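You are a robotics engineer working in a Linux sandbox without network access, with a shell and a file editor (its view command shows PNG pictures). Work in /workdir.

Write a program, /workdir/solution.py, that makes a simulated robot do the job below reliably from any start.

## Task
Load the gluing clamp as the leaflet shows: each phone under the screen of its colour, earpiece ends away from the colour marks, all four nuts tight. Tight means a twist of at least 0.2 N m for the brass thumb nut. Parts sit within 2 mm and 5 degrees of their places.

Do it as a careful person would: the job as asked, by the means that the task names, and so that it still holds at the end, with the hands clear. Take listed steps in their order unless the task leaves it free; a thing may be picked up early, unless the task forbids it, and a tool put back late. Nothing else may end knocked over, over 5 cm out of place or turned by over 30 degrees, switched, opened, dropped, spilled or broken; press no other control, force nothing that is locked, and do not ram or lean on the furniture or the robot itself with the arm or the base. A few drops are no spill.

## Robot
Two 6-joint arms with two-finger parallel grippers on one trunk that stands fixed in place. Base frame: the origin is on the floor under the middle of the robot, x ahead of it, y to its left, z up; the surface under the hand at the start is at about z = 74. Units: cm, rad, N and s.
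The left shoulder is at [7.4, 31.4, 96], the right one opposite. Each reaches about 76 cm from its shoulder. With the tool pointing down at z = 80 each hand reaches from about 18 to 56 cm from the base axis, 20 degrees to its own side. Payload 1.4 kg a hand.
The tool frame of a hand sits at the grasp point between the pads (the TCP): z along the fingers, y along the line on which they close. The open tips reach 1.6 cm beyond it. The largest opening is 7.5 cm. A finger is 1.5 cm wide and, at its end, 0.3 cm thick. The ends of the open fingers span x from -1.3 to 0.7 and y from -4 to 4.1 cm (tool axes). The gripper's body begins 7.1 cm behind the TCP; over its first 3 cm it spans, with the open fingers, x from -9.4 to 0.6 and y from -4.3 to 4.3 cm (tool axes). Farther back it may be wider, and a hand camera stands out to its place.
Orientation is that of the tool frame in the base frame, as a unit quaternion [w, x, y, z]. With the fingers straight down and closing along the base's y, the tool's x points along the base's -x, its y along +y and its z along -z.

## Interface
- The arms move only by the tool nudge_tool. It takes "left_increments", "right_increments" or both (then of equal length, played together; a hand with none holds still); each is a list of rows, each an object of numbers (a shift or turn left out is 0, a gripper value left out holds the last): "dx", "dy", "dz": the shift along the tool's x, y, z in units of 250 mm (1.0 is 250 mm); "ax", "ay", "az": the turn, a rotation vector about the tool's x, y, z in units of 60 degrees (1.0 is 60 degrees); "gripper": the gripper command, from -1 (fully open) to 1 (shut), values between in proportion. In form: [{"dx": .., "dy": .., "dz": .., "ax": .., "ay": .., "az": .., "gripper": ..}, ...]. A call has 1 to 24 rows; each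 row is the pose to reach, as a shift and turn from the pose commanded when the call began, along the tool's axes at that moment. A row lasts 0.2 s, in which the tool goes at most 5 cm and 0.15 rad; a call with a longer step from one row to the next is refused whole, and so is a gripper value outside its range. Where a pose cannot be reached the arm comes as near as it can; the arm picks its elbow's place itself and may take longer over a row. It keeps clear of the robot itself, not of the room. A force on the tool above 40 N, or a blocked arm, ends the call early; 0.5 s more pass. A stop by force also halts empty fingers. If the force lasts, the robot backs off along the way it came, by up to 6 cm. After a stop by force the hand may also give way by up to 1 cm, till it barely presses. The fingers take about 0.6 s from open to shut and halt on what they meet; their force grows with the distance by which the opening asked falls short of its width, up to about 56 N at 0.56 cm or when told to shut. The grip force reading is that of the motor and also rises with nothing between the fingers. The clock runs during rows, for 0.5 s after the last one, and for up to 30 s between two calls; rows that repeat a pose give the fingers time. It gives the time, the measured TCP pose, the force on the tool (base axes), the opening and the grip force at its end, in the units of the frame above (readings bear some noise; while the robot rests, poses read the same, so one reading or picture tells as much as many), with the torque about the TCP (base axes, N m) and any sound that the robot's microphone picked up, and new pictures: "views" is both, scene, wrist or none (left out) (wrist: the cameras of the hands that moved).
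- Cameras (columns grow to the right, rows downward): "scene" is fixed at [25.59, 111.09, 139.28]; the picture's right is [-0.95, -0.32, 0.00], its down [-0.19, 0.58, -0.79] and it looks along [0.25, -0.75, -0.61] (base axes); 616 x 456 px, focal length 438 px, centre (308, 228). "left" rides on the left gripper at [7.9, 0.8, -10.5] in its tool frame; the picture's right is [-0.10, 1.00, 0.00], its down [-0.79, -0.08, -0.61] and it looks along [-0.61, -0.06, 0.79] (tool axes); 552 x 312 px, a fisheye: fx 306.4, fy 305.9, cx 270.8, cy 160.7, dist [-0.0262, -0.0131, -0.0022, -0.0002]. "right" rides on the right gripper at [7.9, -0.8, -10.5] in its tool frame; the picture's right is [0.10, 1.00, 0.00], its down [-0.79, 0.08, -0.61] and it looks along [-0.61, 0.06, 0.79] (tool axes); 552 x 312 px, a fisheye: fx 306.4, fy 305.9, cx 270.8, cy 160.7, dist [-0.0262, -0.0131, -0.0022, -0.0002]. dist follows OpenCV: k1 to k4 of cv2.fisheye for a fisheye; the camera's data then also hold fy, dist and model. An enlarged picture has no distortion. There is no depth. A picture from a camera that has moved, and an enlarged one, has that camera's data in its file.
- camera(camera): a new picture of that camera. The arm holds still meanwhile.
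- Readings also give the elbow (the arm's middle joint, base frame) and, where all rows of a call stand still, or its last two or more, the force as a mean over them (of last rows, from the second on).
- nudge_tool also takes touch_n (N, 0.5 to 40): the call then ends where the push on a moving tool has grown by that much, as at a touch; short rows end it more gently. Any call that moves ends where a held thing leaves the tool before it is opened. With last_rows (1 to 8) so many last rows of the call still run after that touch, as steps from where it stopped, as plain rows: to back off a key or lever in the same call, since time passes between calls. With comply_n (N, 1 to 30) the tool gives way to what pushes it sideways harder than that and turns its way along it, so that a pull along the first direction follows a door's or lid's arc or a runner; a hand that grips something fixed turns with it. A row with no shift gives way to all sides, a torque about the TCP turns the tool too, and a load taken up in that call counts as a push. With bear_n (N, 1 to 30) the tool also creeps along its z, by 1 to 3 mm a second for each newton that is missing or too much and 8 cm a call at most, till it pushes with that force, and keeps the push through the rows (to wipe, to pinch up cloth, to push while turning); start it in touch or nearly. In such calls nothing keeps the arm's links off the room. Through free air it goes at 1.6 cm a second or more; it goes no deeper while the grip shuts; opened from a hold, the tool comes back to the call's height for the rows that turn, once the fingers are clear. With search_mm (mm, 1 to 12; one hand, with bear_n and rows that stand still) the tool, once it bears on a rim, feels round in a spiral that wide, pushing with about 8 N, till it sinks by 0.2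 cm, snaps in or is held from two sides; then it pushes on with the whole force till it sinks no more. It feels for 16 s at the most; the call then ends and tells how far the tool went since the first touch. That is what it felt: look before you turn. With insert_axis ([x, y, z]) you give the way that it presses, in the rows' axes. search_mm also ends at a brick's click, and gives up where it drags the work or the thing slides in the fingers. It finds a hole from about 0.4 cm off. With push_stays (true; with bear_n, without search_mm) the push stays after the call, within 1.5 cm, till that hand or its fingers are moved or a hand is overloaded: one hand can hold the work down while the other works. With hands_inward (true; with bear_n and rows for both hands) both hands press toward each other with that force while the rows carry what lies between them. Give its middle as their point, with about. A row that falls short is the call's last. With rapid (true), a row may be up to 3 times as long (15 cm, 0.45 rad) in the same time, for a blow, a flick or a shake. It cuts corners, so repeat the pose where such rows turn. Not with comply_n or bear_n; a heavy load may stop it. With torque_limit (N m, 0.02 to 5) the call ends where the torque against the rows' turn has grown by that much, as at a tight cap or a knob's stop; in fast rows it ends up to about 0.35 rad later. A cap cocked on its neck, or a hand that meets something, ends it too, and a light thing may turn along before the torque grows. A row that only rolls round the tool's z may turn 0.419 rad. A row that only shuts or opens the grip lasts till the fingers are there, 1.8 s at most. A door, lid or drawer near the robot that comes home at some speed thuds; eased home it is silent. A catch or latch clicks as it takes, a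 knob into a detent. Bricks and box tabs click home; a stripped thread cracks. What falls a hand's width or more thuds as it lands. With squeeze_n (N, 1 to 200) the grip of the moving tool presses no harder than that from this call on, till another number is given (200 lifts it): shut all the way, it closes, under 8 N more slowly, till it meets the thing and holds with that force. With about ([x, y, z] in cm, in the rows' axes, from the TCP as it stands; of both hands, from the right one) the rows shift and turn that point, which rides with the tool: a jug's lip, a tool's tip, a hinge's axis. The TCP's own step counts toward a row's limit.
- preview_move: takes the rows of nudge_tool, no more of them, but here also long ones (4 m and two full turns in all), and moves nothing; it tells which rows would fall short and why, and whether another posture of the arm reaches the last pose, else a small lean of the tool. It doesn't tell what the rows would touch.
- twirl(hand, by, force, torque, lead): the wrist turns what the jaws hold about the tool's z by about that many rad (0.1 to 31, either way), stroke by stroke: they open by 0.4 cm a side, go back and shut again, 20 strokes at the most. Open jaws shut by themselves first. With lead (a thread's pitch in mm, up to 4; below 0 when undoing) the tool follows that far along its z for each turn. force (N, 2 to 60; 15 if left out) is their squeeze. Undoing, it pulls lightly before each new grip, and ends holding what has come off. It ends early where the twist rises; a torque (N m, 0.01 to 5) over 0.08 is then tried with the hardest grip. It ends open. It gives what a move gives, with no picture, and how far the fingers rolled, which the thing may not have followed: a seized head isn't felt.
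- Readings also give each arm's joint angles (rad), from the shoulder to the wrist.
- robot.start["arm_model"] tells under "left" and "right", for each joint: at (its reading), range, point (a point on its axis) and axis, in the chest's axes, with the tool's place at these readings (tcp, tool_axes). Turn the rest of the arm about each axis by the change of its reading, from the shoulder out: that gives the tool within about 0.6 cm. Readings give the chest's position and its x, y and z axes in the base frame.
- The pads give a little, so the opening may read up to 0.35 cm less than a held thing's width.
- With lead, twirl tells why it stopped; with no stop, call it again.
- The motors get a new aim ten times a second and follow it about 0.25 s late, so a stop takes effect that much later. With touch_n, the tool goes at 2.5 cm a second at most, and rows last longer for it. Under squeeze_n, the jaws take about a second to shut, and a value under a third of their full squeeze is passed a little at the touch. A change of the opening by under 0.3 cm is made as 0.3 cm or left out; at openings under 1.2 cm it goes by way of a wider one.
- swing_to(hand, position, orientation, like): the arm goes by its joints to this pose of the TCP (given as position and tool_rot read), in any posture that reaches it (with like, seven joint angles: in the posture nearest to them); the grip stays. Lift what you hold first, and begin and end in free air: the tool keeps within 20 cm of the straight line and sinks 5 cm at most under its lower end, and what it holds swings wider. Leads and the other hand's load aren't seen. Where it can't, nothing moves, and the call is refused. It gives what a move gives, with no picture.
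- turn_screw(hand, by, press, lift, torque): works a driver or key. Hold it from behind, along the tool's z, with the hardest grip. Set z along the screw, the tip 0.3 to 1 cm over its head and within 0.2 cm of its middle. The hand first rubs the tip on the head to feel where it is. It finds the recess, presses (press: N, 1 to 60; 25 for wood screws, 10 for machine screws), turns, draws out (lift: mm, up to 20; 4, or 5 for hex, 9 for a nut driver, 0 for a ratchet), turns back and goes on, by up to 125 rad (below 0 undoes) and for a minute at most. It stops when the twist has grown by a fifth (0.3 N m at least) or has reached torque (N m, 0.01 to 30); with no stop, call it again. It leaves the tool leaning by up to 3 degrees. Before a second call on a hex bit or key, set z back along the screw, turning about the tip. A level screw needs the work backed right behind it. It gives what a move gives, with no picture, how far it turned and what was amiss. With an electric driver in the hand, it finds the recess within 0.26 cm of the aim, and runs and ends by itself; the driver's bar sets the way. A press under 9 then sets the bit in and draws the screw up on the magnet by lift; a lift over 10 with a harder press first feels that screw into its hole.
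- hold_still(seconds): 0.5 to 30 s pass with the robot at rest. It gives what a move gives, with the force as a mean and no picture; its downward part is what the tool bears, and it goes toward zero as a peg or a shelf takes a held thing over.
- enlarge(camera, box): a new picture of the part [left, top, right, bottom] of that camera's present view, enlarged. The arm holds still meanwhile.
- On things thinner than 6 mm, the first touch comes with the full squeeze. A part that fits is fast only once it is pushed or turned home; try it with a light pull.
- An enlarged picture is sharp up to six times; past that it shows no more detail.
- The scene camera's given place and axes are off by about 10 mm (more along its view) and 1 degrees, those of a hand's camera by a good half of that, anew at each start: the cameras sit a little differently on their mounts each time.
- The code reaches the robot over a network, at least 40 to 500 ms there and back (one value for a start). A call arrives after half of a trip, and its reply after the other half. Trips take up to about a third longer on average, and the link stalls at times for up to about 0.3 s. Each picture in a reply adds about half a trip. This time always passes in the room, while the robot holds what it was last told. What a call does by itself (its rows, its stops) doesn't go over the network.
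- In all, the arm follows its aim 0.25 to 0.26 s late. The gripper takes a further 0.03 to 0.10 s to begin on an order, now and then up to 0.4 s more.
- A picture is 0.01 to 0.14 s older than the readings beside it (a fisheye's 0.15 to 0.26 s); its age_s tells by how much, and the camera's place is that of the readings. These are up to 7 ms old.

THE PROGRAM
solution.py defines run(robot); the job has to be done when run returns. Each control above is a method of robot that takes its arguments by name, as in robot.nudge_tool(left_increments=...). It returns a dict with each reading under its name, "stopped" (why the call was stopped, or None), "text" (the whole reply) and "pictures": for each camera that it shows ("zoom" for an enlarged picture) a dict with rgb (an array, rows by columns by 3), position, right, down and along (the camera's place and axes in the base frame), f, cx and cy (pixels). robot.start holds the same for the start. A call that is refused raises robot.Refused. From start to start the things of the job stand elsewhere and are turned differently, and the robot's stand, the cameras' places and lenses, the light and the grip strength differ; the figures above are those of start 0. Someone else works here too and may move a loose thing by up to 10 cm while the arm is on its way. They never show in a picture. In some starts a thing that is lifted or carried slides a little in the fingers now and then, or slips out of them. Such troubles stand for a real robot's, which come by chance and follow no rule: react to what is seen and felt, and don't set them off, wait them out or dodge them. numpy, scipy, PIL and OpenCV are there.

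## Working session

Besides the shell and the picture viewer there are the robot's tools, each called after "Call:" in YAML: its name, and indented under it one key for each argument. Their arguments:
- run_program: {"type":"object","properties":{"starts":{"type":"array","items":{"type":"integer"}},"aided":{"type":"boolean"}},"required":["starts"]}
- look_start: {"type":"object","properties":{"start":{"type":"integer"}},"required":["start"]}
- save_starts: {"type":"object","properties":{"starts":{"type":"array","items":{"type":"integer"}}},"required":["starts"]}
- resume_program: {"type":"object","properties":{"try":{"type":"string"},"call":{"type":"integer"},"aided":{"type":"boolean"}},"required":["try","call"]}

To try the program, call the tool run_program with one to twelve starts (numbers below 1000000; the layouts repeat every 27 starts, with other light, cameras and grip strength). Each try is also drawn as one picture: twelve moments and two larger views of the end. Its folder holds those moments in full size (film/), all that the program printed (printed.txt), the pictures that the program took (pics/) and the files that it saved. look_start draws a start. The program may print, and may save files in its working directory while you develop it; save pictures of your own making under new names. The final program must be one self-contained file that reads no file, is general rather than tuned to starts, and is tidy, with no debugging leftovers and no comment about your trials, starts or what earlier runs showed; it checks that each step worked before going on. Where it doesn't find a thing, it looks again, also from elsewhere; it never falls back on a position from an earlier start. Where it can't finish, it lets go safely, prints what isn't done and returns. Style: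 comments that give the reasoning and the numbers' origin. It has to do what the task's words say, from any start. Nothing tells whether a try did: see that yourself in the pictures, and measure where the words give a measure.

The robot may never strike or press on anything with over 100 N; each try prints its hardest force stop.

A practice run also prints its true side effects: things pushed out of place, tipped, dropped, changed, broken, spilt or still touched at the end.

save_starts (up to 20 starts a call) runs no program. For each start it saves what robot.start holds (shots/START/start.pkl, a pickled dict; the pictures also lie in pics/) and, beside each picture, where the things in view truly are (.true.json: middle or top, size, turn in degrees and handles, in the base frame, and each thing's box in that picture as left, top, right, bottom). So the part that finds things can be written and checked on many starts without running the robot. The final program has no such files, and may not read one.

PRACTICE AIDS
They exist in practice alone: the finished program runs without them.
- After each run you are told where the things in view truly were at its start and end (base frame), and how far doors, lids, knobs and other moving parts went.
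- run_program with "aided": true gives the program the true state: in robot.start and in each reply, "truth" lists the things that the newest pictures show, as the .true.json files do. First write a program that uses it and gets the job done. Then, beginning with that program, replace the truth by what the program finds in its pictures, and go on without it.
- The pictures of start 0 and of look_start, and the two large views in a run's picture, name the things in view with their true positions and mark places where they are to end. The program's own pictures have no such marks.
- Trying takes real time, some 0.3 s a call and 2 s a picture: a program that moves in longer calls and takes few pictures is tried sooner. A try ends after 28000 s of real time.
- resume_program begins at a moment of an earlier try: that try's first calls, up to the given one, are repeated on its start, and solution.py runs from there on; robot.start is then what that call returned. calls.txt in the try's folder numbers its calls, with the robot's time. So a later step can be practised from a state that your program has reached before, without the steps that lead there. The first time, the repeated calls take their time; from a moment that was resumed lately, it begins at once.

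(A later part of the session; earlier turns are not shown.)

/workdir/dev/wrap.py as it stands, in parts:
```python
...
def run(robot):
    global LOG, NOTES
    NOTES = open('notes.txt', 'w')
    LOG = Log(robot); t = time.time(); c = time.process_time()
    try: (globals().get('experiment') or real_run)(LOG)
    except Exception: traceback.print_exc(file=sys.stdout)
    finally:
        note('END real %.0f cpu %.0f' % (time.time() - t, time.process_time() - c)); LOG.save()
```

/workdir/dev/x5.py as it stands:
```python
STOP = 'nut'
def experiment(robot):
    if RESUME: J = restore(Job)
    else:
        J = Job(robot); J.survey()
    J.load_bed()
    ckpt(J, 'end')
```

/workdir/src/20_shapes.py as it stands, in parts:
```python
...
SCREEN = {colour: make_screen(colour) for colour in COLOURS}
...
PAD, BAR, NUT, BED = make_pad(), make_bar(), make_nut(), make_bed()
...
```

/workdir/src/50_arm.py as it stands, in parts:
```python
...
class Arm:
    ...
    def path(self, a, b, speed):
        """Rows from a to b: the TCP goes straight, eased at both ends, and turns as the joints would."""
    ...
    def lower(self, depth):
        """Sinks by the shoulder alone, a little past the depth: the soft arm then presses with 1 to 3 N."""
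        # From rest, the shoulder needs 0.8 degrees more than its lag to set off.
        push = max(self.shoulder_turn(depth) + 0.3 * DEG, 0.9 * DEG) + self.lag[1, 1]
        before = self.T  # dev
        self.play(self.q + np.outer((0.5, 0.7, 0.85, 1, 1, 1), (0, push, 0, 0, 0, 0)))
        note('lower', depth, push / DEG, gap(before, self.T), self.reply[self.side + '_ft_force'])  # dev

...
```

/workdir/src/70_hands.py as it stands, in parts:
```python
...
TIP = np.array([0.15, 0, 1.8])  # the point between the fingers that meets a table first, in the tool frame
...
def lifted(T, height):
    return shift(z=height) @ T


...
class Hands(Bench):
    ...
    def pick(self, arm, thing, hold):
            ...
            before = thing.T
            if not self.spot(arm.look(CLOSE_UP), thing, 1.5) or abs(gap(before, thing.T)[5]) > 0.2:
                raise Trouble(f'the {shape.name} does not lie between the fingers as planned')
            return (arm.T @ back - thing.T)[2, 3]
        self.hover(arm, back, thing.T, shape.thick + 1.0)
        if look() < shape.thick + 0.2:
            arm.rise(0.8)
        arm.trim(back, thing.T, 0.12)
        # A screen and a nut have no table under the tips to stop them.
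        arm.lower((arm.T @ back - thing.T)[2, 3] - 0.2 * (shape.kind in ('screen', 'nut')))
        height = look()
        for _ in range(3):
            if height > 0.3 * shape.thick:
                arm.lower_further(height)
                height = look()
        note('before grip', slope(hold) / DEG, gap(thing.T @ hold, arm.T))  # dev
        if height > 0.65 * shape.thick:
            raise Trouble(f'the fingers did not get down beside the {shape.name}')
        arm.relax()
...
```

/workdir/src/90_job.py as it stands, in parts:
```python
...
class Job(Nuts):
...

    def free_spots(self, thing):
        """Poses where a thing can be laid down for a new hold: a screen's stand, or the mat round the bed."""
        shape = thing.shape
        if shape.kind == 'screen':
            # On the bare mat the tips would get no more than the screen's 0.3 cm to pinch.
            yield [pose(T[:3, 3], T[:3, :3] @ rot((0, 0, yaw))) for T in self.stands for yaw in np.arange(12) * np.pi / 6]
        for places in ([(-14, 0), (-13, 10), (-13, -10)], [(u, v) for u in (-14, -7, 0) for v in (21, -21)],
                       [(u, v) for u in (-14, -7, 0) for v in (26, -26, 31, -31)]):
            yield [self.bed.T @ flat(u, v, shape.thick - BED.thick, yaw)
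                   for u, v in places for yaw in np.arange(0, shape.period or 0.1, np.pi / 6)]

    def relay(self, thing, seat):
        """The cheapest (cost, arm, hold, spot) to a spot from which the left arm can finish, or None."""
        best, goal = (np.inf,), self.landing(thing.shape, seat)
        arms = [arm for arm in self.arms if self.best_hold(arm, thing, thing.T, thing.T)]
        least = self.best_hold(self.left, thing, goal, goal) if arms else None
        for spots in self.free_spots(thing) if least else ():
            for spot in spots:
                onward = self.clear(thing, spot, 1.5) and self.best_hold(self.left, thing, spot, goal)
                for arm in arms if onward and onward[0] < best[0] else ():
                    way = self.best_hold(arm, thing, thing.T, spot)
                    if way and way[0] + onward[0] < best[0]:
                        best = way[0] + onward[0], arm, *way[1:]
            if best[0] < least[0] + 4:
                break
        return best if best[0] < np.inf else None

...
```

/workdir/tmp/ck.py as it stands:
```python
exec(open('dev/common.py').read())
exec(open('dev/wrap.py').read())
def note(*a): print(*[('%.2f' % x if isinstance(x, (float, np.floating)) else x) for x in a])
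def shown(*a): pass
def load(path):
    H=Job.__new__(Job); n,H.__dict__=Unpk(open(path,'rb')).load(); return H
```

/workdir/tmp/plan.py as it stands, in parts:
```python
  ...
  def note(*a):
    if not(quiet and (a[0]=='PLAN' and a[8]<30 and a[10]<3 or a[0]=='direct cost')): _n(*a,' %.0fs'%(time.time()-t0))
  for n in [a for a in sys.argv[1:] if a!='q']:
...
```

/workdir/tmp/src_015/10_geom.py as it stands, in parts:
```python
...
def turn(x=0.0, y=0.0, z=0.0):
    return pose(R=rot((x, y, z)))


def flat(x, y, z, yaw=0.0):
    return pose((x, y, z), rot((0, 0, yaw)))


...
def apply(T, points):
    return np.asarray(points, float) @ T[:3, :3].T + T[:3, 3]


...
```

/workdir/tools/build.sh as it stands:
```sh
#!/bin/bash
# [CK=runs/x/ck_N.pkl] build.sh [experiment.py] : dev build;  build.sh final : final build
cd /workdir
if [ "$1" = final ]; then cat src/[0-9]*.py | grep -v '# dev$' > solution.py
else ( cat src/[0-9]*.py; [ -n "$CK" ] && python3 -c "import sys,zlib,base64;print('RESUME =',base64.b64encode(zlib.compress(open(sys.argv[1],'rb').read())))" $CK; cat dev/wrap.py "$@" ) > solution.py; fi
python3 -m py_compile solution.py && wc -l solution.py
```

```bash
cd /workdir; sed -i "s/a\[8\]<30 and a\[10\]<3/a[7]<30 and a[9]<3/" tmp/plan.py
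(timeout 300 python3 tmp/plan.py q 2 6 9 > tmp/p1.txt 2>&1 & timeout 300 python3 tmp/plan.py q 12 13 1 > tmp/p2.txt 2>&1; wait); cut -c1-170 tmp/p1.txt tmp/p2.txt | head -70
```

```text
== start 2 [56.7 20.0] [('bar', array([44.5, 20.0]), 90), ('bar', array([39.9, 20.0]), 90)] []
RELAY right gold screen [ 42.1 -19.0  75.5] to [42.1 -1.0 75.5] 0.00 hold [-1.2  0.0  1.5] 0.00  1s
  look pad
RAKE left pad [55.1 64.1 75.2] 118.00 by [-6.6 -4.6 -0.0] touch [-0.1  0.7  1.6] 29.00  2s
PLAN platen [58.3 -1.0 75.2] to [0.0 8.4 2.5] hold [-0.7  0.0  0.8] 34.00 roll 0.00  2s
RELAY right platen [ 58.3 -10.0  75.2] to [56.7 -1.0 75.2] 0.00 hold [-2.4  0.0  0.9] 23.00  3s
RELAY right platen [ 54.9 -27.2  75.2] to [56.7 -1.0 75.2] 180.00 hold [ 2.4 -0.0  0.9] 23.00  3s
PLAN bar [39.9 20.0 75.4] to [3.6 0.0 3.5] hold [-1.3  0.0  0.7] 29.00 roll 8.00  3s
== start 6 [56.7 15.0] [('bar', array([44.5, 15.0]), 90), ('bar', array([39.9, 15.0]), 90)] []
RELAY left blue phone [44.0 59.7 75.0] to [42.7 41.0 75.0] -60.00 hold [ 1.2 -0.0  1.2] 0.00  2s
PLAN blue screen [ 42.1 -15.0  75.5] to [ 0.0 -8.4  0.9] hold [-0.2  0.0  1.3] 34.00 roll 0.00  2s
RELAY right gold screen [ 42.1 -24.0  75.5] to [42.1 -6.0 75.5] 0.00 hold [-1.2  0.0  1.5] 0.00  3s
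  look pad
RAKE left pad [57.5 58.8 75.2] -74.00 by [-5.2 -6.1 -0.0] touch [ 0.2 -0.7  1.6] 29.00  4s
PLAN platen [58.3 -6.0 75.2] to [0.0 8.4 2.5] hold [-3.8  0.0  0.7] 39.00 roll 0.00  7s
RELAY right platen [ 64.8 -14.4  75.2] to [56.7 -6.0 75.2] 180.00 hold [ 2.0 -0.0  0.8] 29.00  7s
PLAN platen [56.7 -6.0 75.2] to [0.0 0.0 2.5] hold [ 1.8 -0.0  0.7] 39.00 roll 0.00  7s
  look platen
RAKE right platen [ 62.3 -29.4  75.2] 86.00 by [-6.2  5.1 -0.0] touch [-0.0  0.6  1.7] 23.00  8s
RELAY right platen [ 56.1 -24.3  75.2] to [56.7 -6.0 75.2] 0.00 hold [-1.4  0.0  0.9] 23.00  9s
PLAN platen [56.7 -6.0 75.2] to [ 0.0 -8.4  2.5] hold [-0.3  0.0  0.7] 39.00 roll 0.00  9s
PLAN bar [39.9 15.0 75.4] to [3.6 0.0 3.5] hold [-1.3  0.0  0.7] 29.00 roll 8.00  10s
PLAN nut [33.2  5.8 75.8] to [  3.6 -13.3   5.7] hold [-1.1  0.0  0.5] 34.00 roll 0.00  10s
== start 9 [51.7 30.0] [('bar', array([39.5, 30.0]), 90), ('bar', array([34.9, 30.0]), 90)] []
  look pad
RAKE left pad [58.7 72.4 75.2] 130.00 by [-12.5 -10.0  -0.0] touch [0.0 1.2 1.3] 47.00  1s
RELAY right platen [ 53.6 -12.6  75.2] to [51.7  9.0 75.2] 180.00 hold [ 1.7 -0.0  0.8] 34.00  2s
== start 12 [61.7 15.0] [('bar', array([49.5, 15.0]), 90), ('bar', array([44.9, 15.0]), 90)] []
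PLAN blue phone [47.1 58.2 75.0] to [ 0.0 -8.4  0.6] hold [0.3 0.0 1.0] 34.00 roll 0.00  0s
RELAY right blue screen [ 47.1 -15.0  75.5] to [47.1 -6.0 75.5] 0.00 hold [-1.2  0.0  1.5] 0.00  1s
PLAN blue screen [47.1 -6.0 75.5] to [ 0.0 -8.4  0.9] hold [-0.2  0.0  1.3] 34.00 roll 0.00  1s
RELAY right gold screen [ 47.1 -24.0  75.5] to [47.1 -6.0 75.5] 0.00 hold [-1.2  0.0  1.5] 0.00  2s
  look pad
RAKE left pad [65.8 59.9 75.2] -41.00 by [-14.3  -7.2  -0.0] touch [-1.1 -1.7  1.4] 43.00  3s
PLAN pad [51.5 52.7 75.2] to [ 0.0 -8.4  1.7] hold [-0.2  0.0  0.8] 34.00 roll 0.00  3s
RELAY right platen [63.3 -6.0 75.2] to [61.7 -6.0 75.2] 0.00 hold [-1.7  0.0  0.8] 34.00  6s
PLAN platen [61.7 -6.0 75.2] to [0.0 8.4 2.5] hold [-4.8  0.0  0.7] 39.00 roll 0.00  15s
RELAY right platen [ 66.1 -14.4  75.2] to [ 61.7 -11.0  75.2] 150.00 hold [ 2.2 -0.0  0.8] 34.00  18s
PLAN platen [ 61.7 -11.0  75.2] to [0.0 0.0 2.5] hold [ 5.3 -0.0  0.7] 39.00 roll 0.00  25s
RELAY right platen [ 54.4 -31.9  75.2] to [61.7 -6.0 75.2] 0.00 hold [-2.0  0.0  0.8] 29.00  29s
PLAN platen [61.7 -6.0 75.2] to [ 0.0 -8.4  2.5] hold [-4.8  0.0  0.7] 39.00 roll 0.00  34s
PLAN bar [49.5 15.0 75.4] to [-3.6  0.0  3.5] hold [-1.3  0.0  0.7] 29.00 roll 4.00  34s
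PLAN bar [44.9 15.0 75.4] to [3.6 0.0 3.5] hold [-1.1  0.0  0.7] 34.00 roll 18.00  34s
PLAN nut [38.2  5.8 75.8] to [  3.6 -13.3   5.7] hold [-1.2  0.0  0.3] 43.00 roll 0.00  35s
== start 13 [56.7 25.0] [('bar', array([44.5, 25.0]), 90), ('bar', array([39.9, 25.0]), 90)] []
  look pad
RAKE left pad [59.3 67.2 75.2] 127.00 by [-15.5  -4.1  -0.0] touch [0.0 1.7 1.5] 39.00  1s
PLAN platen [58.3 -5.0 75.2] to [0.0 0.0 2.5] hold [-2.3  0.0  0.7] 39.00 roll 0.00  1s
RELAY right platen [ 58.3 -22.0  75.2] to [56.7  4.0 75.2] 180.00 hold [ 2.2 -0.0  0.8] 34.00  2s
PLAN bar [39.9 25.0 75.4] to [3.6 0.0 3.5] hold [-1.4  0.0  0.8] 23.00 roll 8.00  2s
== start 1 [46.7 15.0] [('bar', array([34.5, 15.0]), 90), ('bar', array([29.9, 15.0]), 90)] []
RELAY right gold screen [ 32.1 -24.0  75.5] to [32.1 -6.0 75.5] 0.00 hold [-1.2  0.0  1.5] 0.00  1s
RELAY right platen [ 46.1 -17.8  75.2] to [46.7 -6.0 75.2] 180.00 hold [ 1.2 -0.0  1.0] 0.00  1s
RELAY right platen [ 49.2 -30.6  75.2] to [46.7 -6.0 75.2] 0.00 hold [-1.2  0.0  1.0] 0.00  2s
```

```bash
cd /workdir; python3 - <<'E'
import sys; sys.path.insert(0,'tools'); from ed import *
cut(90,"    def free_spots(","    def relay(",'''    def free_spots(self, thing):
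        """Poses, in groups by preference, to lay a thing down for a new hold: on a bare stand or on the mat."""
        shape = thing.shape
        yaws = np.arange(0, shape.period or 0.1, np.pi / 6)
        if shape not in (BAR, NUT):
            yield [lifted(T, shape.thick - SCREEN['gold'].thick) @ turn(z=yaw) for T in self.stands for yaw in yaws]
        for us, vs in (((-13.5,), (0, 9, -9)), ((-14, -8, -3, 1), (20, -20)), ((-14, -8, -3), (25, -25, 31, -31))):
            yield [self.bed.T @ flat(u, v, shape.thick - BED.thick, yaw) for u in us for v in vs for yaw in yaws]

''')
sub(70,"""        # A screen and a nut have no table under the tips to stop them.
        arm.lower((arm.T @ back - thing.T)[2, 3] - 0.2 * (shape.kind in ('screen', 'nut')))
""","""        # Beside a stand or a nut, the mat does not stop the tips at the right depth.
        aloft = apply(thing.T @ hold, TIP)[2] > self.level + 0.65
        arm.lower((arm.T @ back - thing.T)[2, 3] - 0.2 * aloft)
""")
E
(timeout 300 python3 tmp/plan.py q 2 6 9 > tmp/p1.txt 2>&1 & timeout 300 python3 tmp/plan.py q 12 13 1 > tmp/p2.txt 2>&1; wait); cut -c1-150 tmp/p1.txt tmp/p2.txt | grep -v "bar\|look\|RAKE"; tools/build.sh dev/x5.py
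```

```text
RELAY right gold screen [ 42.1 -19.0  75.5] to [42.1 -1.0 75.5] 0.00 hold [-1.2  0.0  1.5] 0.00  1s
PLAN platen [58.3 -1.0 75.2] to [0.0 8.4 2.5] hold [-0.7  0.0  0.8] 34.00 roll 0.00  2s
RELAY right platen [ 58.3 -10.0  75.2] to [42.1 -1.0 76.0] 0.00 hold [-2.2  0.0  1.0] 16.00  3s
RELAY right platen [ 54.9 -27.2  75.2] to [42.1 -1.0 76.0] 0.00 hold [-1.2  0.0  1.0] 0.00  3s
RELAY left blue phone [44.0 59.7 75.0] to [42.7 46.0 75.0] -60.00 hold [ 1.2 -0.0  1.2] 0.00  2s
PLAN blue screen [ 42.1 -15.0  75.5] to [ 0.0 -8.4  0.9] hold [-0.2  0.0  1.3] 34.00 roll 0.00  2s
RELAY right gold screen [ 42.1 -24.0  75.5] to [42.1 -6.0 75.5] 0.00 hold [-1.2  0.0  1.5] 0.00  3s
RELAY right platen [58.3 -6.0 75.2] to [42.1 -6.0 76.0] 0.00 hold [-1.9  0.0  0.9] 23.00  4s
RELAY right platen [ 64.8 -14.4  75.2] to [42.1 -6.0 76.0] 180.00 hold [ 2.0 -0.0  0.8] 29.00  5s
RELAY right platen [ 56.1 -24.3  75.2] to [42.1 -6.0 76.0] 180.00 hold [ 1.2 -0.0  1.0] 0.00  7s
PLAN nut [33.2  5.8 75.8] to [  3.6 -13.3   5.7] hold [-1.1  0.0  0.5] 34.00 roll 0.00  7s
RELAY right platen [ 53.6 -12.6  75.2] to [37.1  9.0 76.0] 180.00 hold [ 1.4 -0.0  1.0] 8.00  2s
PLAN blue phone [47.1 58.2 75.0] to [ 0.0 -8.4  0.6] hold [0.3 0.0 1.0] 34.00 roll 0.00  0s
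RELAY right blue screen [ 47.1 -15.0  75.5] to [47.1 -6.0 75.5] 0.00 hold [-1.2  0.0  1.5] 0.00  1s
PLAN blue screen [47.1 -6.0 75.5] to [ 0.0 -8.4  0.9] hold [-0.2  0.0  1.3] 34.00 roll 0.00  1s
RELAY right gold screen [ 47.1 -24.0  75.5] to [47.1 -6.0 75.5] 0.00 hold [-1.2  0.0  1.5] 0.00  2s
PLAN pad [51.5 52.7 75.2] to [ 0.0 -8.4  1.7] hold [-0.2  0.0  0.8] 34.00 roll 0.00  3s
RELAY right platen [63.3 -6.0 75.2] to [47.1 -6.0 76.0] 90.00 hold [-1.7  0.0  0.8] 34.00  3s
RELAY right platen [ 66.1 -14.4  75.2] to [47.1 -6.0 76.0] 180.00 hold [ 1.7 -0.0  0.8] 34.00  4s
RELAY right platen [ 54.4 -31.9  75.2] to [47.1 -6.0 76.0] 0.00 hold [-1.7  0.0  1.0] 0.00  5s
PLAN platen [47.1 -6.0 76.0] to [ 0.0 -8.4  2.5] hold [-0.7  0.0  0.8] 34.00 roll 0.00  5s
PLAN nut [38.2  5.8 75.8] to [  3.6 -13.3   5.7] hold [-1.2  0.0  0.3] 43.00 roll 0.00  6s
PLAN platen [58.3 -5.0 75.2] to [0.0 0.0 2.5] hold [-2.3  0.0  0.7] 39.00 roll 0.00  2s
RELAY right platen [ 58.3 -22.0  75.2] to [42.1  4.0 76.0] 180.00 hold [ 1.2 -0.0  1.0] 16.00  2s
RELAY right gold screen [ 32.1 -24.0  75.5] to [32.1 -6.0 75.5] 0.00 hold [-1.2  0.0  1.5] 0.00  1s
RELAY right platen [ 46.1 -17.8  75.2] to [32.1 -6.0 76.0] 180.00 hold [ 1.2 -0.0  1.0] 0.00  1s
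RELAY right platen [ 49.2 -30.6  75.2] to [32.1 -6.0 76.0] 0.00 hold [-1.2  0.0  1.0] 0.00  1s
1813 solution.py
```

```bash
cd /workdir; python3 - <<'E'
import sys; sys.path.insert(0,'tools'); from ed import *
sub(90,"for T in self.stands for yaw in yaws]","for T in self.stands\n                   for yaw in yaws if abs(np.sin(yaw)) < 0.6]")
E
tools/build.sh dev/x5.py
```

```text
1814 solution.py
```

Call:
run_program:
  starts: [0,1,2,6,9,12]

```text
start 0: the program ran to its end; ended at 1049 s after 719 calls; force stops 0; side effects: none; picture: runs/018_start0/film.png
truly, at the start (base frame, cm): gluing clamp bed middle [51.7, 30.0, 77.6], turned -90.0 degrees; open white phone middle [35.2, 60.7, 74.8], turned 94.0 degrees; white replacement screen middle [37.1, 9.0, 75.4], turned -90.0 degrees; orange foam pad middle [53.3, 69.0, 74.8], turned -90.0 degrees; black platen middle [53.3, 9.0, 74.8], turned -90.0 degrees; open gold phone middle [37.1, 51.0, 74.8], turned -90.0 degrees; gold replacement screen middle [37.1, -9.0, 75.4], turned -90.0 degrees; orange foam pad middle [49.4, 59.3, 74.8], turned -102.0 degrees; black platen middle [59.9, -4.4, 74.8], turned 83.0 degrees; open blue phone middle [35.8, 73.0, 74.8], turned -110.0 degrees; blue replacement screen middle [37.1, 0.0, 75.4], turned -90.0 degrees; orange foam pad middle [53.3, 51.0, 74.8], turned -90.0 degrees; black platen middle [54.3, -18.8, 74.6], turned 160.0 degrees; red clamp bar middle [39.5, 30.0, 74.9], turned -90.0 degrees; red clamp bar middle [34.9, 30.0, 74.9], turned -90.0 degrees; brass thumb nut middle [28.2, 40.0, 75.1], turned -109.0 degrees
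truly, at the end (base frame, cm): gluing clamp bed middle [51.7, 30.0, 77.6], turned -90.0 degrees; open white phone middle [51.7, 38.4, 76.2], turned -90.0 degrees; white replacement screen middle [51.7, 38.4, 76.6], turned -90.0 degrees; orange foam pad middle [51.8, 21.5, 77.2], turned -91.0 degrees; black platen middle [53.3, 9.0, 74.8], turned -90.0 degrees; open gold phone middle [51.7, 30.0, 76.2], turned -90.0 degrees; gold replacement screen middle [51.6, 30.1, 76.6], turned -90.0 degrees; orange foam pad middle [51.7, 30.1, 77.2], turned -90.0 degrees; black platen middle [59.9, -4.4, 74.8], turned 83.0 degrees; open blue phone middle [51.7, 21.6, 76.2], turned -90.0 degrees; blue replacement screen middle [51.7, 21.5, 76.6], turned -90.0 degrees; orange foam pad middle [51.7, 38.4, 77.2], turned -90.0 degrees; black platen middle [54.3, -18.8, 74.6], turned 160.0 degrees; red clamp bar middle [39.5, 30.0, 74.9], turned -90.0 degrees; red clamp bar middle [34.9, 30.0, 74.9], turned -90.0 degrees; brass thumb nut middle [28.2, 40.0, 75.1], turned -109.0 degrees

start 1: the program ran to its end; ended at 1314 s after 803 calls; force stops 0; side effects: none; picture: runs/018_start1/film.png
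truly, at the start (base frame, cm): gluing clamp bed middle [46.7, 15.0, 77.6], turned -90.0 degrees; open white phone middle [32.1, 45.0, 74.8], turned -90.0 degrees; white replacement screen middle [32.1, -6.0, 75.4], turned -90.0 degrees; orange foam pad middle [48.3, 60.5, 74.8], turned 34.0 degrees; black platen middle [48.3, -6.0, 74.8], turned -90.0 degrees; open gold phone middle [32.1, 36.0, 74.8], turned -90.0 degrees; gold replacement screen middle [32.1, -24.0, 75.4], turned -90.0 degrees; orange foam pad middle [53.1, 49.2, 74.8], turned -81.0 degrees; black platen middle [46.1, -17.8, 74.8], turned 104.0 degrees; open blue phone middle [31.4, 57.3, 74.8], turned 46.0 degrees; blue replacement screen middle [32.1, -15.0, 75.4], turned -90.0 degrees; orange foam pad middle [47.9, 39.7, 74.8], turned -67.0 degrees; black platen middle [49.2, -30.6, 74.8], turned -120.0 degrees; red clamp bar middle [34.5, 15.0, 74.9], turned -90.0 degrees; red clamp bar middle [29.9, 15.0, 74.9], turned -90.0 degrees; brass thumb nut middle [22.2, 21.6, 74.7], turned -7.0 degrees
truly, at the end (base frame, cm): gluing clamp bed middle [46.7, 15.0, 77.6], turned -90.0 degrees; open white phone middle [46.7, 23.4, 76.2], turned -90.0 degrees; white replacement screen middle [46.6, 23.4, 76.6], turned -90.0 degrees; orange foam pad middle [46.7, 6.6, 77.2], turned -90.0 degrees; black platen middle [48.3, -6.0, 74.8], turned -90.0 degrees; open gold phone middle [46.7, 15.0, 76.2], turned -90.0 degrees; gold replacement screen middle [46.6, 15.1, 76.6], turned -90.0 degrees; orange foam pad middle [46.7, 15.0, 77.2], turned -90.0 degrees; black platen middle [46.1, -17.8, 74.8], turned 104.0 degrees; open blue phone middle [46.7, 6.6, 76.2], turned -90.0 degrees; blue replacement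 screen middle [46.6, 6.6, 76.6], turned -90.0 degrees; orange foam pad middle [46.6, 23.4, 77.2], turned -90.0 degrees; black platen middle [49.1, -30.7, 74.7], turned -119.0 degrees; red clamp bar middle [34.5, 15.0, 74.9], turned -90.0 degrees; red clamp bar middle [29.9, 15.0, 74.9], turned -90.0 degrees; brass thumb nut middle [22.2, 21.6, 74.7], turned -7.0 degrees

start 2: the program ran to its end; ended at 1206 s after 605 calls; force stops 0; side effects: none; picture: runs/018_start2/film.png
truly, at the start (base frame, cm): gluing clamp bed middle [56.7, 20.0, 77.6], turned -90.0 degrees; open white phone middle [42.1, 50.0, 74.8], turned -90.0 degrees; white replacement screen middle [42.1, -1.0, 75.4], turned -90.0 degrees; orange foam pad middle [55.1, 64.1, 74.8], turned 28.0 degrees; black platen middle [58.3, -1.0, 74.8], turned -90.0 degrees; open gold phone middle [42.1, 41.0, 74.8], turned -90.0 degrees; gold replacement screen middle [42.1, -19.0, 75.4], turned -90.0 degrees; orange foam pad middle [58.3, 50.0, 74.8], turned -90.0 degrees; black platen middle [58.3, -10.0, 74.8], turned -90.0 degrees; open blue phone middle [42.1, 59.0, 74.8], turned -90.0 degrees; blue replacement screen middle [42.1, -10.0, 75.4], turned -90.0 degrees; orange foam pad middle [58.3, 41.0, 74.8], turned -90.0 degrees; black platen middle [54.9, -27.2, 74.7], turned 11.0 degrees; red clamp bar middle [44.5, 20.0, 74.9], turned -90.0 degrees; red clamp bar middle [39.9, 20.0, 74.9], turned -90.0 degrees; brass thumb nut middle [35.2, 33.0, 75.1], turned -120.0 degrees
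truly, at the end (base frame, cm): gluing clamp bed middle [56.7, 20.0, 77.6], turned -90.0 degrees; open white phone middle [56.7, 28.4, 76.2], turned -90.0 degrees; white replacement screen middle [56.7, 28.4, 76.6], turned -90.0 degrees; orange foam pad middle [55.1, 64.1, 74.8], turned 28.0 degrees; black platen middle [58.3, -1.0, 74.8], turned -90.0 degrees; open gold phone middle [56.7, 20.0, 76.2], turned -90.0 degrees; gold replacement screen middle [56.7, 20.0, 76.6], turned -90.0 degrees; orange foam pad middle [58.3, 50.0, 74.8], turned -90.0 degrees; black platen middle [58.3, -10.0, 74.8], turned -90.0 degrees; open blue phone middle [56.7, 11.6, 76.2], turned -90.0 degrees; blue replacement screen middle [41.9, -0.9, 75.4], turned -120.0 degrees; orange foam pad middle [58.3, 41.0, 74.8], turned -90.0 degrees; black platen middle [54.9, -27.2, 74.7], turned 11.0 degrees; red clamp bar middle [44.5, 20.0, 74.9], turned -90.0 degrees; red clamp bar middle [39.9, 20.0, 74.9], turned -90.0 degrees; brass thumb nut middle [35.2, 33.0, 75.1], turned -120.0 degrees
Trying again: the fingers missed the blue screen
Trying again: the fingers missed the blue screen
Trying again: the blue phone was not where it had been seen
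Trying again: the white phone was not where it had been seen
Trying again: a phone is not found
Trying again: a phone is not found
Trying again: a phone is not found
Traceback (most recent call last):
  File "solution.py", line 1804, in run
    try: (globals().get('experiment') or real_run)(LOG)
         ~~~~~~~~~~~~~~~~~~~~~~~~~~~~~~~~~~~~~~~~~^^^^^
  File "solution.py", line 1813, in experiment
    J.load_bed()
    ~~~~~~~~~~^^
  File "solution.py", line 1741, in load_bed
    self.advance(free)
    ~~~~~~~~~~~~^^^^^^
  File "solution.py", line 1673, in advance
    raise Trouble(f'a {shapes[0].kind} is not found')
<run_path>.Trouble: a phone is not found

start 6: the program ran to its end; ended at 644 s after 404 calls; force stops 0; side effects: cure white is still touched; picture: runs/018_start6/film.png
truly, at the start (base frame, cm): gluing clamp bed middle [56.7, 15.0, 77.6], turned -90.0 degrees; open white phone middle [42.1, 45.0, 74.8], turned -90.0 degrees; white replacement screen middle [42.1, -6.0, 75.4], turned -90.0 degrees; orange foam pad middle [57.5, 58.8, 74.8], turned -164.0 degrees; black platen middle [58.3, -6.0, 74.8], turned -90.0 degrees; open gold phone middle [42.1, 36.0, 74.8], turned -90.0 degrees; gold replacement screen middle [42.1, -24.0, 75.4], turned -90.0 degrees; orange foam pad middle [58.3, 45.0, 74.8], turned -90.0 degrees; black platen middle [64.8, -14.4, 74.8], turned 98.0 degrees; open blue phone middle [44.0, 59.7, 74.8], turned 108.0 degrees; blue replacement screen middle [42.1, -15.0, 75.4], turned -90.0 degrees; orange foam pad middle [58.3, 36.0, 74.8], turned -90.0 degrees; black platen middle [62.3, -29.4, 74.8], turned -4.0 degrees; red clamp bar middle [44.5, 15.0, 74.9], turned -90.0 degrees; red clamp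 bar middle [39.9, 15.0, 74.9], turned -90.0 degrees; brass thumb nut middle [32.1, 38.5, 74.9], turned 172.0 degrees
truly, at the end (base frame, cm): gluing clamp bed middle [56.7, 15.0, 77.6], turned -90.0 degrees; open white phone middle [56.7, 23.4, 76.2], turned -90.0 degrees; white replacement screen middle [56.7, 23.4, 76.6], turned -90.0 degrees; orange foam pad middle [57.5, 58.8, 74.8], turned -164.0 degrees; black platen middle [58.3, -6.0, 74.8], turned -90.0 degrees; open gold phone middle [56.7, 15.0, 76.2], turned -90.0 degrees; gold replacement screen middle [56.7, 15.0, 76.6], turned -90.0 degrees; orange foam pad middle [58.3, 45.0, 74.8], turned -90.0 degrees; black platen middle [64.8, -14.4, 74.8], turned 98.0 degrees; open blue phone middle [56.7, 6.6, 76.2], turned -90.0 degrees; blue replacement screen middle [56.7, 6.6, 76.6], turned -90.0 degrees; orange foam pad middle [58.3, 36.0, 74.8], turned -90.0 degrees; black platen middle [62.3, -29.4, 74.8], turned -4.0 degrees; red clamp bar middle [44.5, 15.0, 74.9], turned -90.0 degrees; red clamp bar middle [39.9, 15.0, 74.9], turned -90.0 degrees; brass thumb nut middle [32.1, 38.5, 74.9], turned 172.0 degrees
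Trying again: the white phone was not where it had been seen
Trying again: the white screen does not lie between the fingers as planned
Trying again: the fingers missed the white screen
Trying again: the fingers missed the white screen
Traceback (most recent call last):
  File "solution.py", line 1804, in run
    try: (globals().get('experiment') or real_run)(LOG)
         ~~~~~~~~~~~~~~~~~~~~~~~~~~~~~~~~~~~~~~~~~^^^^^
  File "solution.py", line 1813, in experiment
    J.load_bed()
    ~~~~~~~~~~^^
  File "solution.py", line 1741, in load_bed
    self.advance(free)
    ~~~~~~~~~~~~^^^^^^
  File "solution.py", line 1667, in advance
    return self.move(thing, *way[1:])
           ~~~~~~~~~^^^^^^^^^^^^^^^^^
  File "solution.py", line 1638, in move
    self.set_down(arm, thing, self.take(arm, thing, hold), spot)
                              ~~~~~~~~~^^^^^^^^^^^^^^^^^^
  File "solution.py", line 1688, in take
    held = self.pick(arm, thing, hold)
  File "solution.py", line 1357, in pick
    raise Trouble(f'the fingers missed the {shape.name}')
<run_path>.Trouble: the fingers missed the white screen

start 9: the program ran to its end; ended at 896 s after 519 calls; force stops 0; side effects: none; picture: runs/018_start9/film.png
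truly, at the start (base frame, cm): gluing clamp bed middle [51.7, 30.0, 77.6], turned -90.0 degrees; open white phone middle [37.1, 60.0, 74.8], turned -90.0 degrees; white replacement screen middle [37.1, 9.0, 75.4], turned -90.0 degrees; orange foam pad middle [58.7, 72.4, 74.8], turned 40.0 degrees; black platen middle [53.3, 9.0, 74.8], turned -90.0 degrees; open gold phone middle [37.1, 51.0, 74.8], turned -90.0 degrees; gold replacement screen middle [37.1, -9.0, 75.4], turned -90.0 degrees; orange foam pad middle [53.3, 60.0, 74.8], turned -90.0 degrees; black platen middle [53.3, 0.0, 74.8], turned -90.0 degrees; open blue phone middle [37.1, 69.0, 74.8], turned -90.0 degrees; blue replacement screen middle [37.1, 0.0, 75.4], turned -90.0 degrees; orange foam pad middle [53.3, 51.0, 74.8], turned -90.0 degrees; black platen middle [53.6, -12.6, 74.8], turned -177.0 degrees; red clamp bar middle [39.5, 30.0, 74.9], turned -90.0 degrees; red clamp bar middle [34.9, 30.0, 74.9], turned -90.0 degrees; brass thumb nut middle [28.1, 12.6, 75.1], turned 18.0 degrees
truly, at the end (base frame, cm): gluing clamp bed middle [51.7, 30.0, 77.6], turned -90.0 degrees; open white phone middle [51.7, 38.4, 76.2], turned -90.0 degrees; white replacement screen middle [51.6, 38.4, 76.6], turned -90.0 degrees; orange foam pad middle [58.7, 72.4, 74.8], turned 40.0 degrees; black platen middle [53.3, 9.0, 74.8], turned -90.0 degrees; open gold phone middle [51.7, 30.0, 76.2], turned -90.0 degrees; gold replacement screen middle [51.7, 30.1, 76.6], turned -90.0 degrees; orange foam pad middle [51.7, 30.1, 77.2], turned -90.0 degrees; black platen middle [53.3, 0.0, 74.8], turned -90.0 degrees; open blue phone middle [51.7, 21.6, 76.2], turned -90.0 degrees; blue replacement screen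 middle [51.7, 21.6, 76.6], turned -90.0 degrees; orange foam pad middle [51.7, 38.4, 77.2], turned -90.0 degrees; black platen middle [53.6, -12.6, 74.8], turned -177.0 degrees; red clamp bar middle [39.5, 30.0, 74.9], turned -90.0 degrees; red clamp bar middle [34.9, 30.0, 74.9], turned -90.0 degrees; brass thumb nut middle [28.1, 12.6, 75.1], turned 17.0 degrees
A view is left out: the left arm does not reach [60.80 69.20 85.40]
A view is left out: the left arm does not reach [61.20 70.50 85.40]
A view is left out: the left arm does not reach [61.10 69.70 85.40]
A view is left out: the left arm does not reach [58.70 68.80 88.20]
A view is left out: the left arm does not reach [60.70 65.60 90.00]
A view is left out: the left arm does not reach [58.30 72.20 90.00]
A view is left out: the left arm does not reach [61.10 69.70 85.40]
Trying again: the pad was not where it had been seen
A view is left out: the left arm does not reach [60.60 69.00 85.00]
A view is left out: the left arm does not reach [61.30 70.70 85.40]
Trying again: a pad is not found
A view is left out: the left arm does not reach [61.00 69.10 85.40]
A view is left out: the left arm does not reach [61.40 70.40 85.40]
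A view is left out: the left arm does not reach [61.30 69.60 85.40]
A view is left out: the left arm does not reach [58.90 68.70 88.20]
A view is left out: the left arm does not reach [60.90 65.50 90.00]
A view is left out: the left arm does not reach [58.50 72.20 90.00]
A view is left out: the left arm does not reach [61.30 69.60 85.40]
Trying again: the pad was not where it had been seen
A view is left out: the left arm does not reach [61.50 69.10 85.40]
Trying again: a pad is not found
Traceback (most recent call last):
  File "solution.py", line 1804, in run
    try: (globals().get('experiment') or real_run)(LOG)
         ~~~~~~~~~~~~~~~~~~~~~~~~~~~~~~~~~~~~~~~~~^^^^^
  File "solution.py", line 1813, in experiment
    J.load_bed()
    ~~~~~~~~~~^^
  File "solution.py", line 1741, in load_bed
    self.advance(free)
    ~~~~~~~~~~~~^^^^^^
  File "solution.py", line 1673, in advance
    raise Trouble(f'a {shapes[0].kind} is not found')
<run_path>.Trouble: a pad is not found

start 12: the program ran to its end; ended at 447 s after 245 calls; force stops 0; side effects: none; picture: runs/018_start12/film.png
truly, at the start (base frame, cm): gluing clamp bed middle [61.7, 15.0, 77.6], turned -90.0 degrees; open white phone middle [47.1, 45.0, 74.8], turned -90.0 degrees; white replacement screen middle [47.1, -6.0, 75.4], turned -90.0 degrees; orange foam pad middle [65.8, 59.9, 74.8], turned -131.0 degrees; black platen middle [63.3, -6.0, 74.8], turned -90.0 degrees; open gold phone middle [47.1, 36.0, 74.8], turned -90.0 degrees; gold replacement screen middle [47.1, -24.0, 75.4], turned -90.0 degrees; orange foam pad middle [63.3, 45.0, 74.8], turned -90.0 degrees; black platen middle [66.1, -14.4, 74.8], turned 94.0 degrees; open blue phone middle [47.1, 58.2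, 74.8], turned 4.0 degrees; blue replacement screen middle [47.1, -15.0, 75.4], turned -90.0 degrees; orange foam pad middle [63.3, 36.0, 74.8], turned -90.0 degrees; black platen middle [54.4, -31.9, 74.7], turned -75.0 degrees; red clamp bar middle [49.5, 15.0, 74.9], turned -90.0 degrees; red clamp bar middle [44.9, 15.0, 74.9], turned -90.0 degrees; brass thumb nut middle [38.2, 28.2, 75.1], turned -99.0 degrees
truly, at the end (base frame, cm): gluing clamp bed middle [61.7, 15.0, 77.6], turned -90.0 degrees; open white phone middle [61.7, 23.4, 76.2], turned -90.0 degrees; white replacement screen middle [47.1, -6.0, 75.4], turned -90.0 degrees; orange foam pad middle [65.8, 59.9, 74.8], turned -131.0 degrees; black platen middle [63.3, -6.0, 74.8], turned -90.0 degrees; open gold phone middle [61.7, 15.0, 76.2], turned -90.0 degrees; gold replacement screen middle [47.1, -24.0, 75.4], turned -90.0 degrees; orange foam pad middle [63.3, 45.0, 74.8], turned -90.0 degrees; black platen middle [66.1, -14.4, 74.8], turned 94.0 degrees; open blue phone middle [61.7, 6.6, 76.2], turned -90.0 degrees; blue replacement screen middle [47.1, -15.0, 75.4], turned -90.0 degrees; orange foam pad middle [63.3, 36.0, 74.8], turned -90.0 degrees; black platen middle [54.4, -31.9, 74.7], turned -75.0 degrees; red clamp bar middle [49.5, 15.0, 74.9], turned -90.0 degrees; red clamp bar middle [44.9, 15.0, 74.9], turned -90.0 degrees; brass thumb nut middle [38.2, 28.2, 75.1], turned -99.0 degrees
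Trying again: the white screen does not lie between the fingers as planned
Trying again: the white screen does not lie between the fingers as planned
Trying again: the white screen does not lie between the fingers as planned
Trying again: the white screen does not lie between the fingers as planned
Traceback (most recent call last):
  File "solution.py", line 1804, in run
    try: (globals().get('experiment') or real_run)(LOG)
         ~~~~~~~~~~~~~~~~~~~~~~~~~~~~~~~~~~~~~~~~~^^^^^
  File "solution.py", line 1813, in experiment
    J.load_bed()
    ~~~~~~~~~~^^
  File "solution.py", line 1741, in load_bed
    self.advance(free)
    ~~~~~~~~~~~~^^^^^^
  File "solution.py", line 1667, in advance
    return self.move(thing, *way[1:])
           ~~~~~~~~~^^^^^^^^^^^^^^^^^
  File "solution.py", line 1638, in move
    self.set_down(arm, thing, self.take(arm, thing, hold), spot)
                              ~~~~~~~~~^^^^^^^^^^^^^^^^^^
  File "solution.py", line 1688, in take
    held = self.pick(arm, thing, hold)
  File "solution.py", line 1339, in pick
    if look() < shape.thick + 0.2:
       ~~~~^^
  File "solution.py", line 1336, in look
    raise Trouble(f'the {shape.name} does not lie between the fingers as planned')
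<run_path>.Trouble: the white screen does not lie between the fingers as planned
```

```bash
cd /workdir; sed -i "s/except Exception: traceback.print_exc(file=sys.stdout)/except Exception as e: traceback.print_exc(file=NOTES); print('CRASH', repr(e))/" dev/wrap.py; for s in 0 1; do echo == $s; grep -E "PLAN|RELAY|RAKE|TROUBLE|CHECK|END|set down" runs/018_start$s/notes.txt | cut -c1-150 | head -48; done
```

```text
== 0
[53 160] PLAN gold phone [35.67 51.79 74.82] to [0.00 0.00 0.62] hold [-1.15  0.00  1.18] 0.00 roll 0.00
[86 203] CHECK gold phone 0.00 [ 0.01 -0.00  0.00  0.01 -0.10  0.04]
[87 206] PLAN blue phone [34.21 74.12 75.61] to [ 0.00 -8.40  0.62] hold [-1.15  0.00  1.15] 16.00 roll 0.02
[130 263] CHECK blue phone 0.00 [ 0.07 -0.02  0.00  0.01 -0.04  0.12]
[131 265] RELAY left white phone [33.85 61.69 75.01] to [36.22 55.48 74.70] 120.27 hold [ 1.15 -0.00  1.18] 0.00
[154 300] set down [0.00 0.16 0.54 0.63 0.49 0.34]
[155 302] PLAN white phone [36.22 55.64 75.23] to [0.00 8.40 0.62] hold [-1.40  0.00  1.18] 8.00 roll 0.29
[185 350] CHECK white phone 0.00 [ 0.04  0.02  0.00  0.00 -0.06 -0.12]
[188 355] CHECK white phone 0.10 [ 0.02  0.06 -0.00 -0.01  0.03 -0.14]
[188 355] CHECK gold phone 0.10 [-0.01 -0.01 -0.00 -0.00  0.03 -0.01]
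[188 355] CHECK blue phone 0.10 [-0.00 -0.05 -0.00  0.00  0.01  0.04]
[188 355] PLAN white screen [35.85  9.62 75.19] to [0.00 8.40 0.92] hold [-1.65  0.00  1.50] 0.00 roll 0.18
[222 399] CHECK white screen 0.00 [ 0.04 -0.01 -0.01  0.01 -0.02 -0.18]
[223 402] PLAN blue screen [35.90  0.49 75.41] to [ 0.00 -8.40  0.92] hold [-1.40  0.00  1.50] 8.00 roll 0.13
[254 442] CHECK blue screen 0.00 [ 0.02 -0.04 -0.00 -0.00 -0.03 -0.16]
[255 444] PLAN gold screen [36.13 -8.60 75.31] to [0.00 0.00 0.92] hold [-1.40  0.00  1.50] 8.00 roll 0.15
[291 489] CHECK gold screen 0.00 [ 0.01 -0.04 -0.00  0.00 -0.05  0.11]
[294 493] CHECK white screen 0.10 [ 0.11  0.11 -0.18  0.35 -0.39  0.00]
[294 493] CHECK gold screen 0.10 [-0.01 -0.05 -0.00  0.00  0.01  0.08]
[294 493] CHECK blue screen 0.10 [ 0.12 -0.22 -0.26  0.44 -0.63  0.01]
[296 496] CHECK white screen 0.10 [ 0.11  0.11 -0.17  0.15 -0.39  0.06]
[296 496] CHECK gold screen 0.10 [-0.01 -0.05 -0.00  0.00  0.01  0.09]
[298 498] CHECK white screen 0.10 [ 0.11  0.11 -0.17  0.25 -0.38  0.09]
[298 498] CHECK gold screen 0.10 [-0.01 -0.04 -0.00  0.00  0.01  0.07]
[298 498] RELAY left blue screen [50.55 22.15 76.27] to [35.72  9.38 75.48] 0.18 hold [-1.40  0.00  1.50] 8.00
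[320 528] set down [-0.08 -0.11  0.13 -0.10  0.11 -0.20]
[321 531] PLAN blue phone [50.62 22.41 76.19] to [ 0.00 -8.40  0.62] hold [-1.15  0.00  1.15] 16.00 roll 0.16
[324 535] CHECK blue phone 0.00 [ 0.03  0.03 -0.00  0.01 -0.11  0.00]
[326 538] CHECK blue phone 0.10 [ 0.00 -0.00 -0.00  0.00  0.01 -0.02]
[326 538] CHECK white screen 0.10 [ 0.09  0.07 -0.13  0.40 -0.21 -0.08]
[326 538] CHECK gold screen 0.10 [-0.01 -0.04 -0.00  0.00  0.01  0.05]
[326 538] PLAN blue screen [35.63  9.28 75.61] to [ 0.00 -8.40  0.92] hold [-1.40  0.00  1.50] 8.00 roll 0.21
[350 571] CHECK blue screen 0.00 [ 0.04  0.01 -0.00 -0.00 -0.04 -0.02]
[353 576] CHECK white screen 0.10 [ 0.10  0.10 -0.16  0.15 -0.29  0.05]
[353 576] CHECK gold screen 0.10 [-0.01 -0.05 -0.00  0.00  0.02  0.05]
[353 576] CHECK blue screen 0.10 [ 0.11 -0.12 -0.19 -0.09 -0.44  0.08]
[353 576] PLAN pad [51.95 52.02 75.05] to [0.00 8.40 1.72] hold [-1.40  0.00  1.00] 8.00 roll 0.20
[386 619] CHECK pad 0.00 [ 0.01  0.03  0.01  0.18 -0.04  0.06]
[387 621] PLAN pad [47.98 59.95 75.16] to [0.00 0.00 1.72] hold [ 1.90 -0.00  1.00] 8.00 roll 0.09
[419 662] CHECK pad 0.00 [-0.01  0.05  0.01  0.00 -0.06 -0.13]
[420 665] RELAY left pad [51.84 70.12 75.31] to [35.72  9.38 75.98] 0.18 hold [-2.68  0.00  0.78] 34.00
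[447 706] set down [ 0.04 -0.14  0.18 -0.21 -0.14 -0.18]
[448 709] PLAN pad [35.75  9.25 76.17] to [ 0.00 -8.40  1.72] hold [-1.15  0.00  1.00] 0.00 roll 0.12
[484 752] CHECK pad 0.00 [ 0.07 -0.10  0.01 -0.00 -0.04 -0.72]
[487 758] CHECK pad 0.10 [ 0.32  0.38 -0.51 -1.79 -0.73 -0.51]
[487 758] CHECK pad 0.10 [-0.08  0.06  0.18 -0.01  0.80 -0.23]
[487 758] CHECK pad 0.10 [ 0.14 -0.20 -0.12  0.18 -0.52 -0.45]
[489 760] CHECK pad 0.10 [-0.07  0.06  0.15 -0.09  0.65 -0.08]
== 1
[86 244] PLAN gold phone [34.47 35.03 74.94] to [0.00 0.00 0.62] hold [-1.15  0.00  1.18] 0.00 roll 0.00
[111 298] CHECK gold phone 0.00 [ 0.01  0.00  0.00  0.01 -0.11 -0.04]
[112 300] PLAN white phone [34.60 44.14 74.72] to [0.00 8.40 0.62] hold [-1.40  0.00  1.18] 8.00 roll 0.26
[139 340] CHECK white phone 0.00 [ 0.03  0.01  0.01  0.00 -0.06 -0.06]
[140 342] PLAN blue phone [34.52 56.49 74.95] to [ 0.00 -8.40  0.62] hold [-1.15  0.00  1.15] 16.00 roll 0.21
[170 393] CHECK blue phone 0.00 [ 0.06  0.00  0.00  0.01 -0.03 -0.02]
[173 398] CHECK white phone 0.10 [ 0.03  0.05 -0.00 -0.01  0.02 -0.06]
[173 398] CHECK gold phone 0.10 [-0.00 -0.00 -0.00  0.00  0.02 -0.07]
[173 398] CHECK blue phone 0.10 [-0.00 -0.04  0.00 -0.00  0.00 -0.17]
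[173 398] PLAN white screen [32.43 -7.11 75.37] to [0.00 8.40 0.92] hold [-1.65  0.00  1.50] 0.00 roll 0.32
[202 439] CHECK white screen 0.00 [ 0.02  0.01 -0.01  0.02 -0.04 -0.00]
[203 442] PLAN blue screen [ 32.02 -15.96  75.59] to [ 0.00 -8.40  0.92] hold [-1.15  0.00  1.47] 16.00 roll 0.16
[233 484] CHECK blue screen 0.00 [ 0.01 -0.01  0.00 -0.01 -0.04 -0.06]
[234 487] RELAY right gold screen [ 31.80 -25.19  75.35] to [32.10 -7.20 75.60] -152.95 hold [ 1.15 -0.00  1.50] 0.00
[237 497] RELAY right gold screen [ 31.46 -24.98  75.46] to [32.10 -7.20 75.60] -2.95 hold [-1.15  0.00  1.50] 0.00
[258 526] set down [ 0.15 -0.08 -0.04  0.33 -0.35 -0.09]
[259 528] PLAN gold screen [32.25 -7.28 75.56] to [0.00 0.00 0.92] hold [-1.15  0.00  1.50] 0.00 roll 0.10
[285 570] CHECK gold screen 0.00 [-0.01  0.03 -0.00  0.00 -0.04 -0.08]
[288 575] CHECK white screen 0.10 [ 0.05  0.08 -0.09  0.27 -0.16  0.29]
[288 575] CHECK gold screen 0.10 [-0.02  0.02 -0.00 -0.00  0.01 -0.07]
[288 575] CHECK blue screen 0.10 [ 0.10 -0.19 -0.27  0.11 -0.27 -0.05]
[290 577] CHECK white screen 0.10 [ 0.06  0.11 -0.15  0.31  0.02  0.36]
[290 577] CHECK gold screen 0.10 [-0.02  0.02 -0.00  0.00  0.01 -0.02]
[290 577] PLAN blue screen [47.45  4.66 76.38] to [ 0.00 -8.40  0.92] hold [-1.40  0.00  1.50] 8.00 roll 0.22
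[293 581] CHECK blue screen 0.00 [ 0.00 -0.01 -0.00  0.00  0.02 -0.05]
[295 585] CHECK white screen 0.10 [ 0.04  0.08 -0.10  0.47 -0.06  0.19]
[295 585] CHECK gold screen 0.10 [-0.02  0.02 -0.00  0.00  0.01 -0.04]
[295 585] CHECK blue screen 0.10 [ 0.02 -0.04 -0.00  0.02 -0.00 -0.14]
[295 585] PLAN pad [50.11 38.02 74.99] to [0.00 8.40 1.72] hold [-1.15  0.00  1.00] 0.00 roll 0.30
[330 633] CHECK pad 0.00 [ 0.01  0.02  0.01 -0.00 -0.06 -0.10]
[331 636] PLAN pad [55.84 46.93 74.61] to [0.00 0.00 1.72] hold [-1.15  0.00  0.97] 16.00 roll 0.20
[361 680] CHECK pad 0.00 [ 0.01  0.03  0.01 -0.01 -0.06  0.05]
[366 693] RAKE left pad [52.11 59.34 74.98] 121.49 by [-3.37 -2.15 -0.00] touch [-0.01  0.57  1.72] 23.00
[377 719] RAKE left pad [51.34 58.73 74.88] 121.21 by [-3.38 -2.14 -0.00] touch [-0.01  0.99  1.77] 16.00
[388 743] RAKE left pad [51.18 58.64 74.90] 120.13 by [-3.38 -2.14 -0.00] touch [-0.01  0.99  1.77] 16.00
[399 766] RAKE left pad [50.98 58.51 74.91] 119.91 by [-3.91 -0.86 -0.00] touch [-0.02  0.99  1.77] 16.00
[410 790] RAKE left pad [50.68 58.53 74.90] 119.97 by [-3.90 -0.87 -0.00] touch [-0.02  0.35  1.77] 16.00
[421 813] PLAN pad [50.09 58.32 74.90] to [ 0.00 -8.40  1.72] hold [-1.40  0.00  1.00] 8.00 roll 0.15
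[485 898] CHECK pad 0.00 [-0.02  0.02  0.00 -0.00 -0.07 -0.14]
[488 904] CHECK pad 0.10 [ 0.19  0.36 -0.52 -1.65 -0.43 -0.32]
[488 904] CHECK pad 0.10 [-0.00  0.02  0.00 -0.00 -0.00 -0.14]
[488 904] CHECK pad 0.10 [ 0.00 -0.01 -0.00  0.01 -0.00  0.01]
[490 906] CHECK pad 0.10 [ 0.01  0.02  0.00 -0.00 -0.00 -0.22]
[490 906] CHECK pad 0.10 [ 0.01 -0.02 -0.00  0.01  0.00 -0.12]
[490 906] PLAN pad [48.37 22.00 76.87] to [0.00 8.40 1.72] hold [-1.15  0.00  1.00] 0.00 roll 0.30
[493 909] CHECK pad 0.00 [ 0.02  0.01  0.00 -0.00 -0.04 -0.05]
[495 913] CHECK pad 0.10 [ 0.19  0.33 -0.50 -1.59 -0.53 -0.25]
[495 913] CHECK pad 0.10 [ 0.00  0.03  0.00 -0.00 -0.00 -0.05]
```

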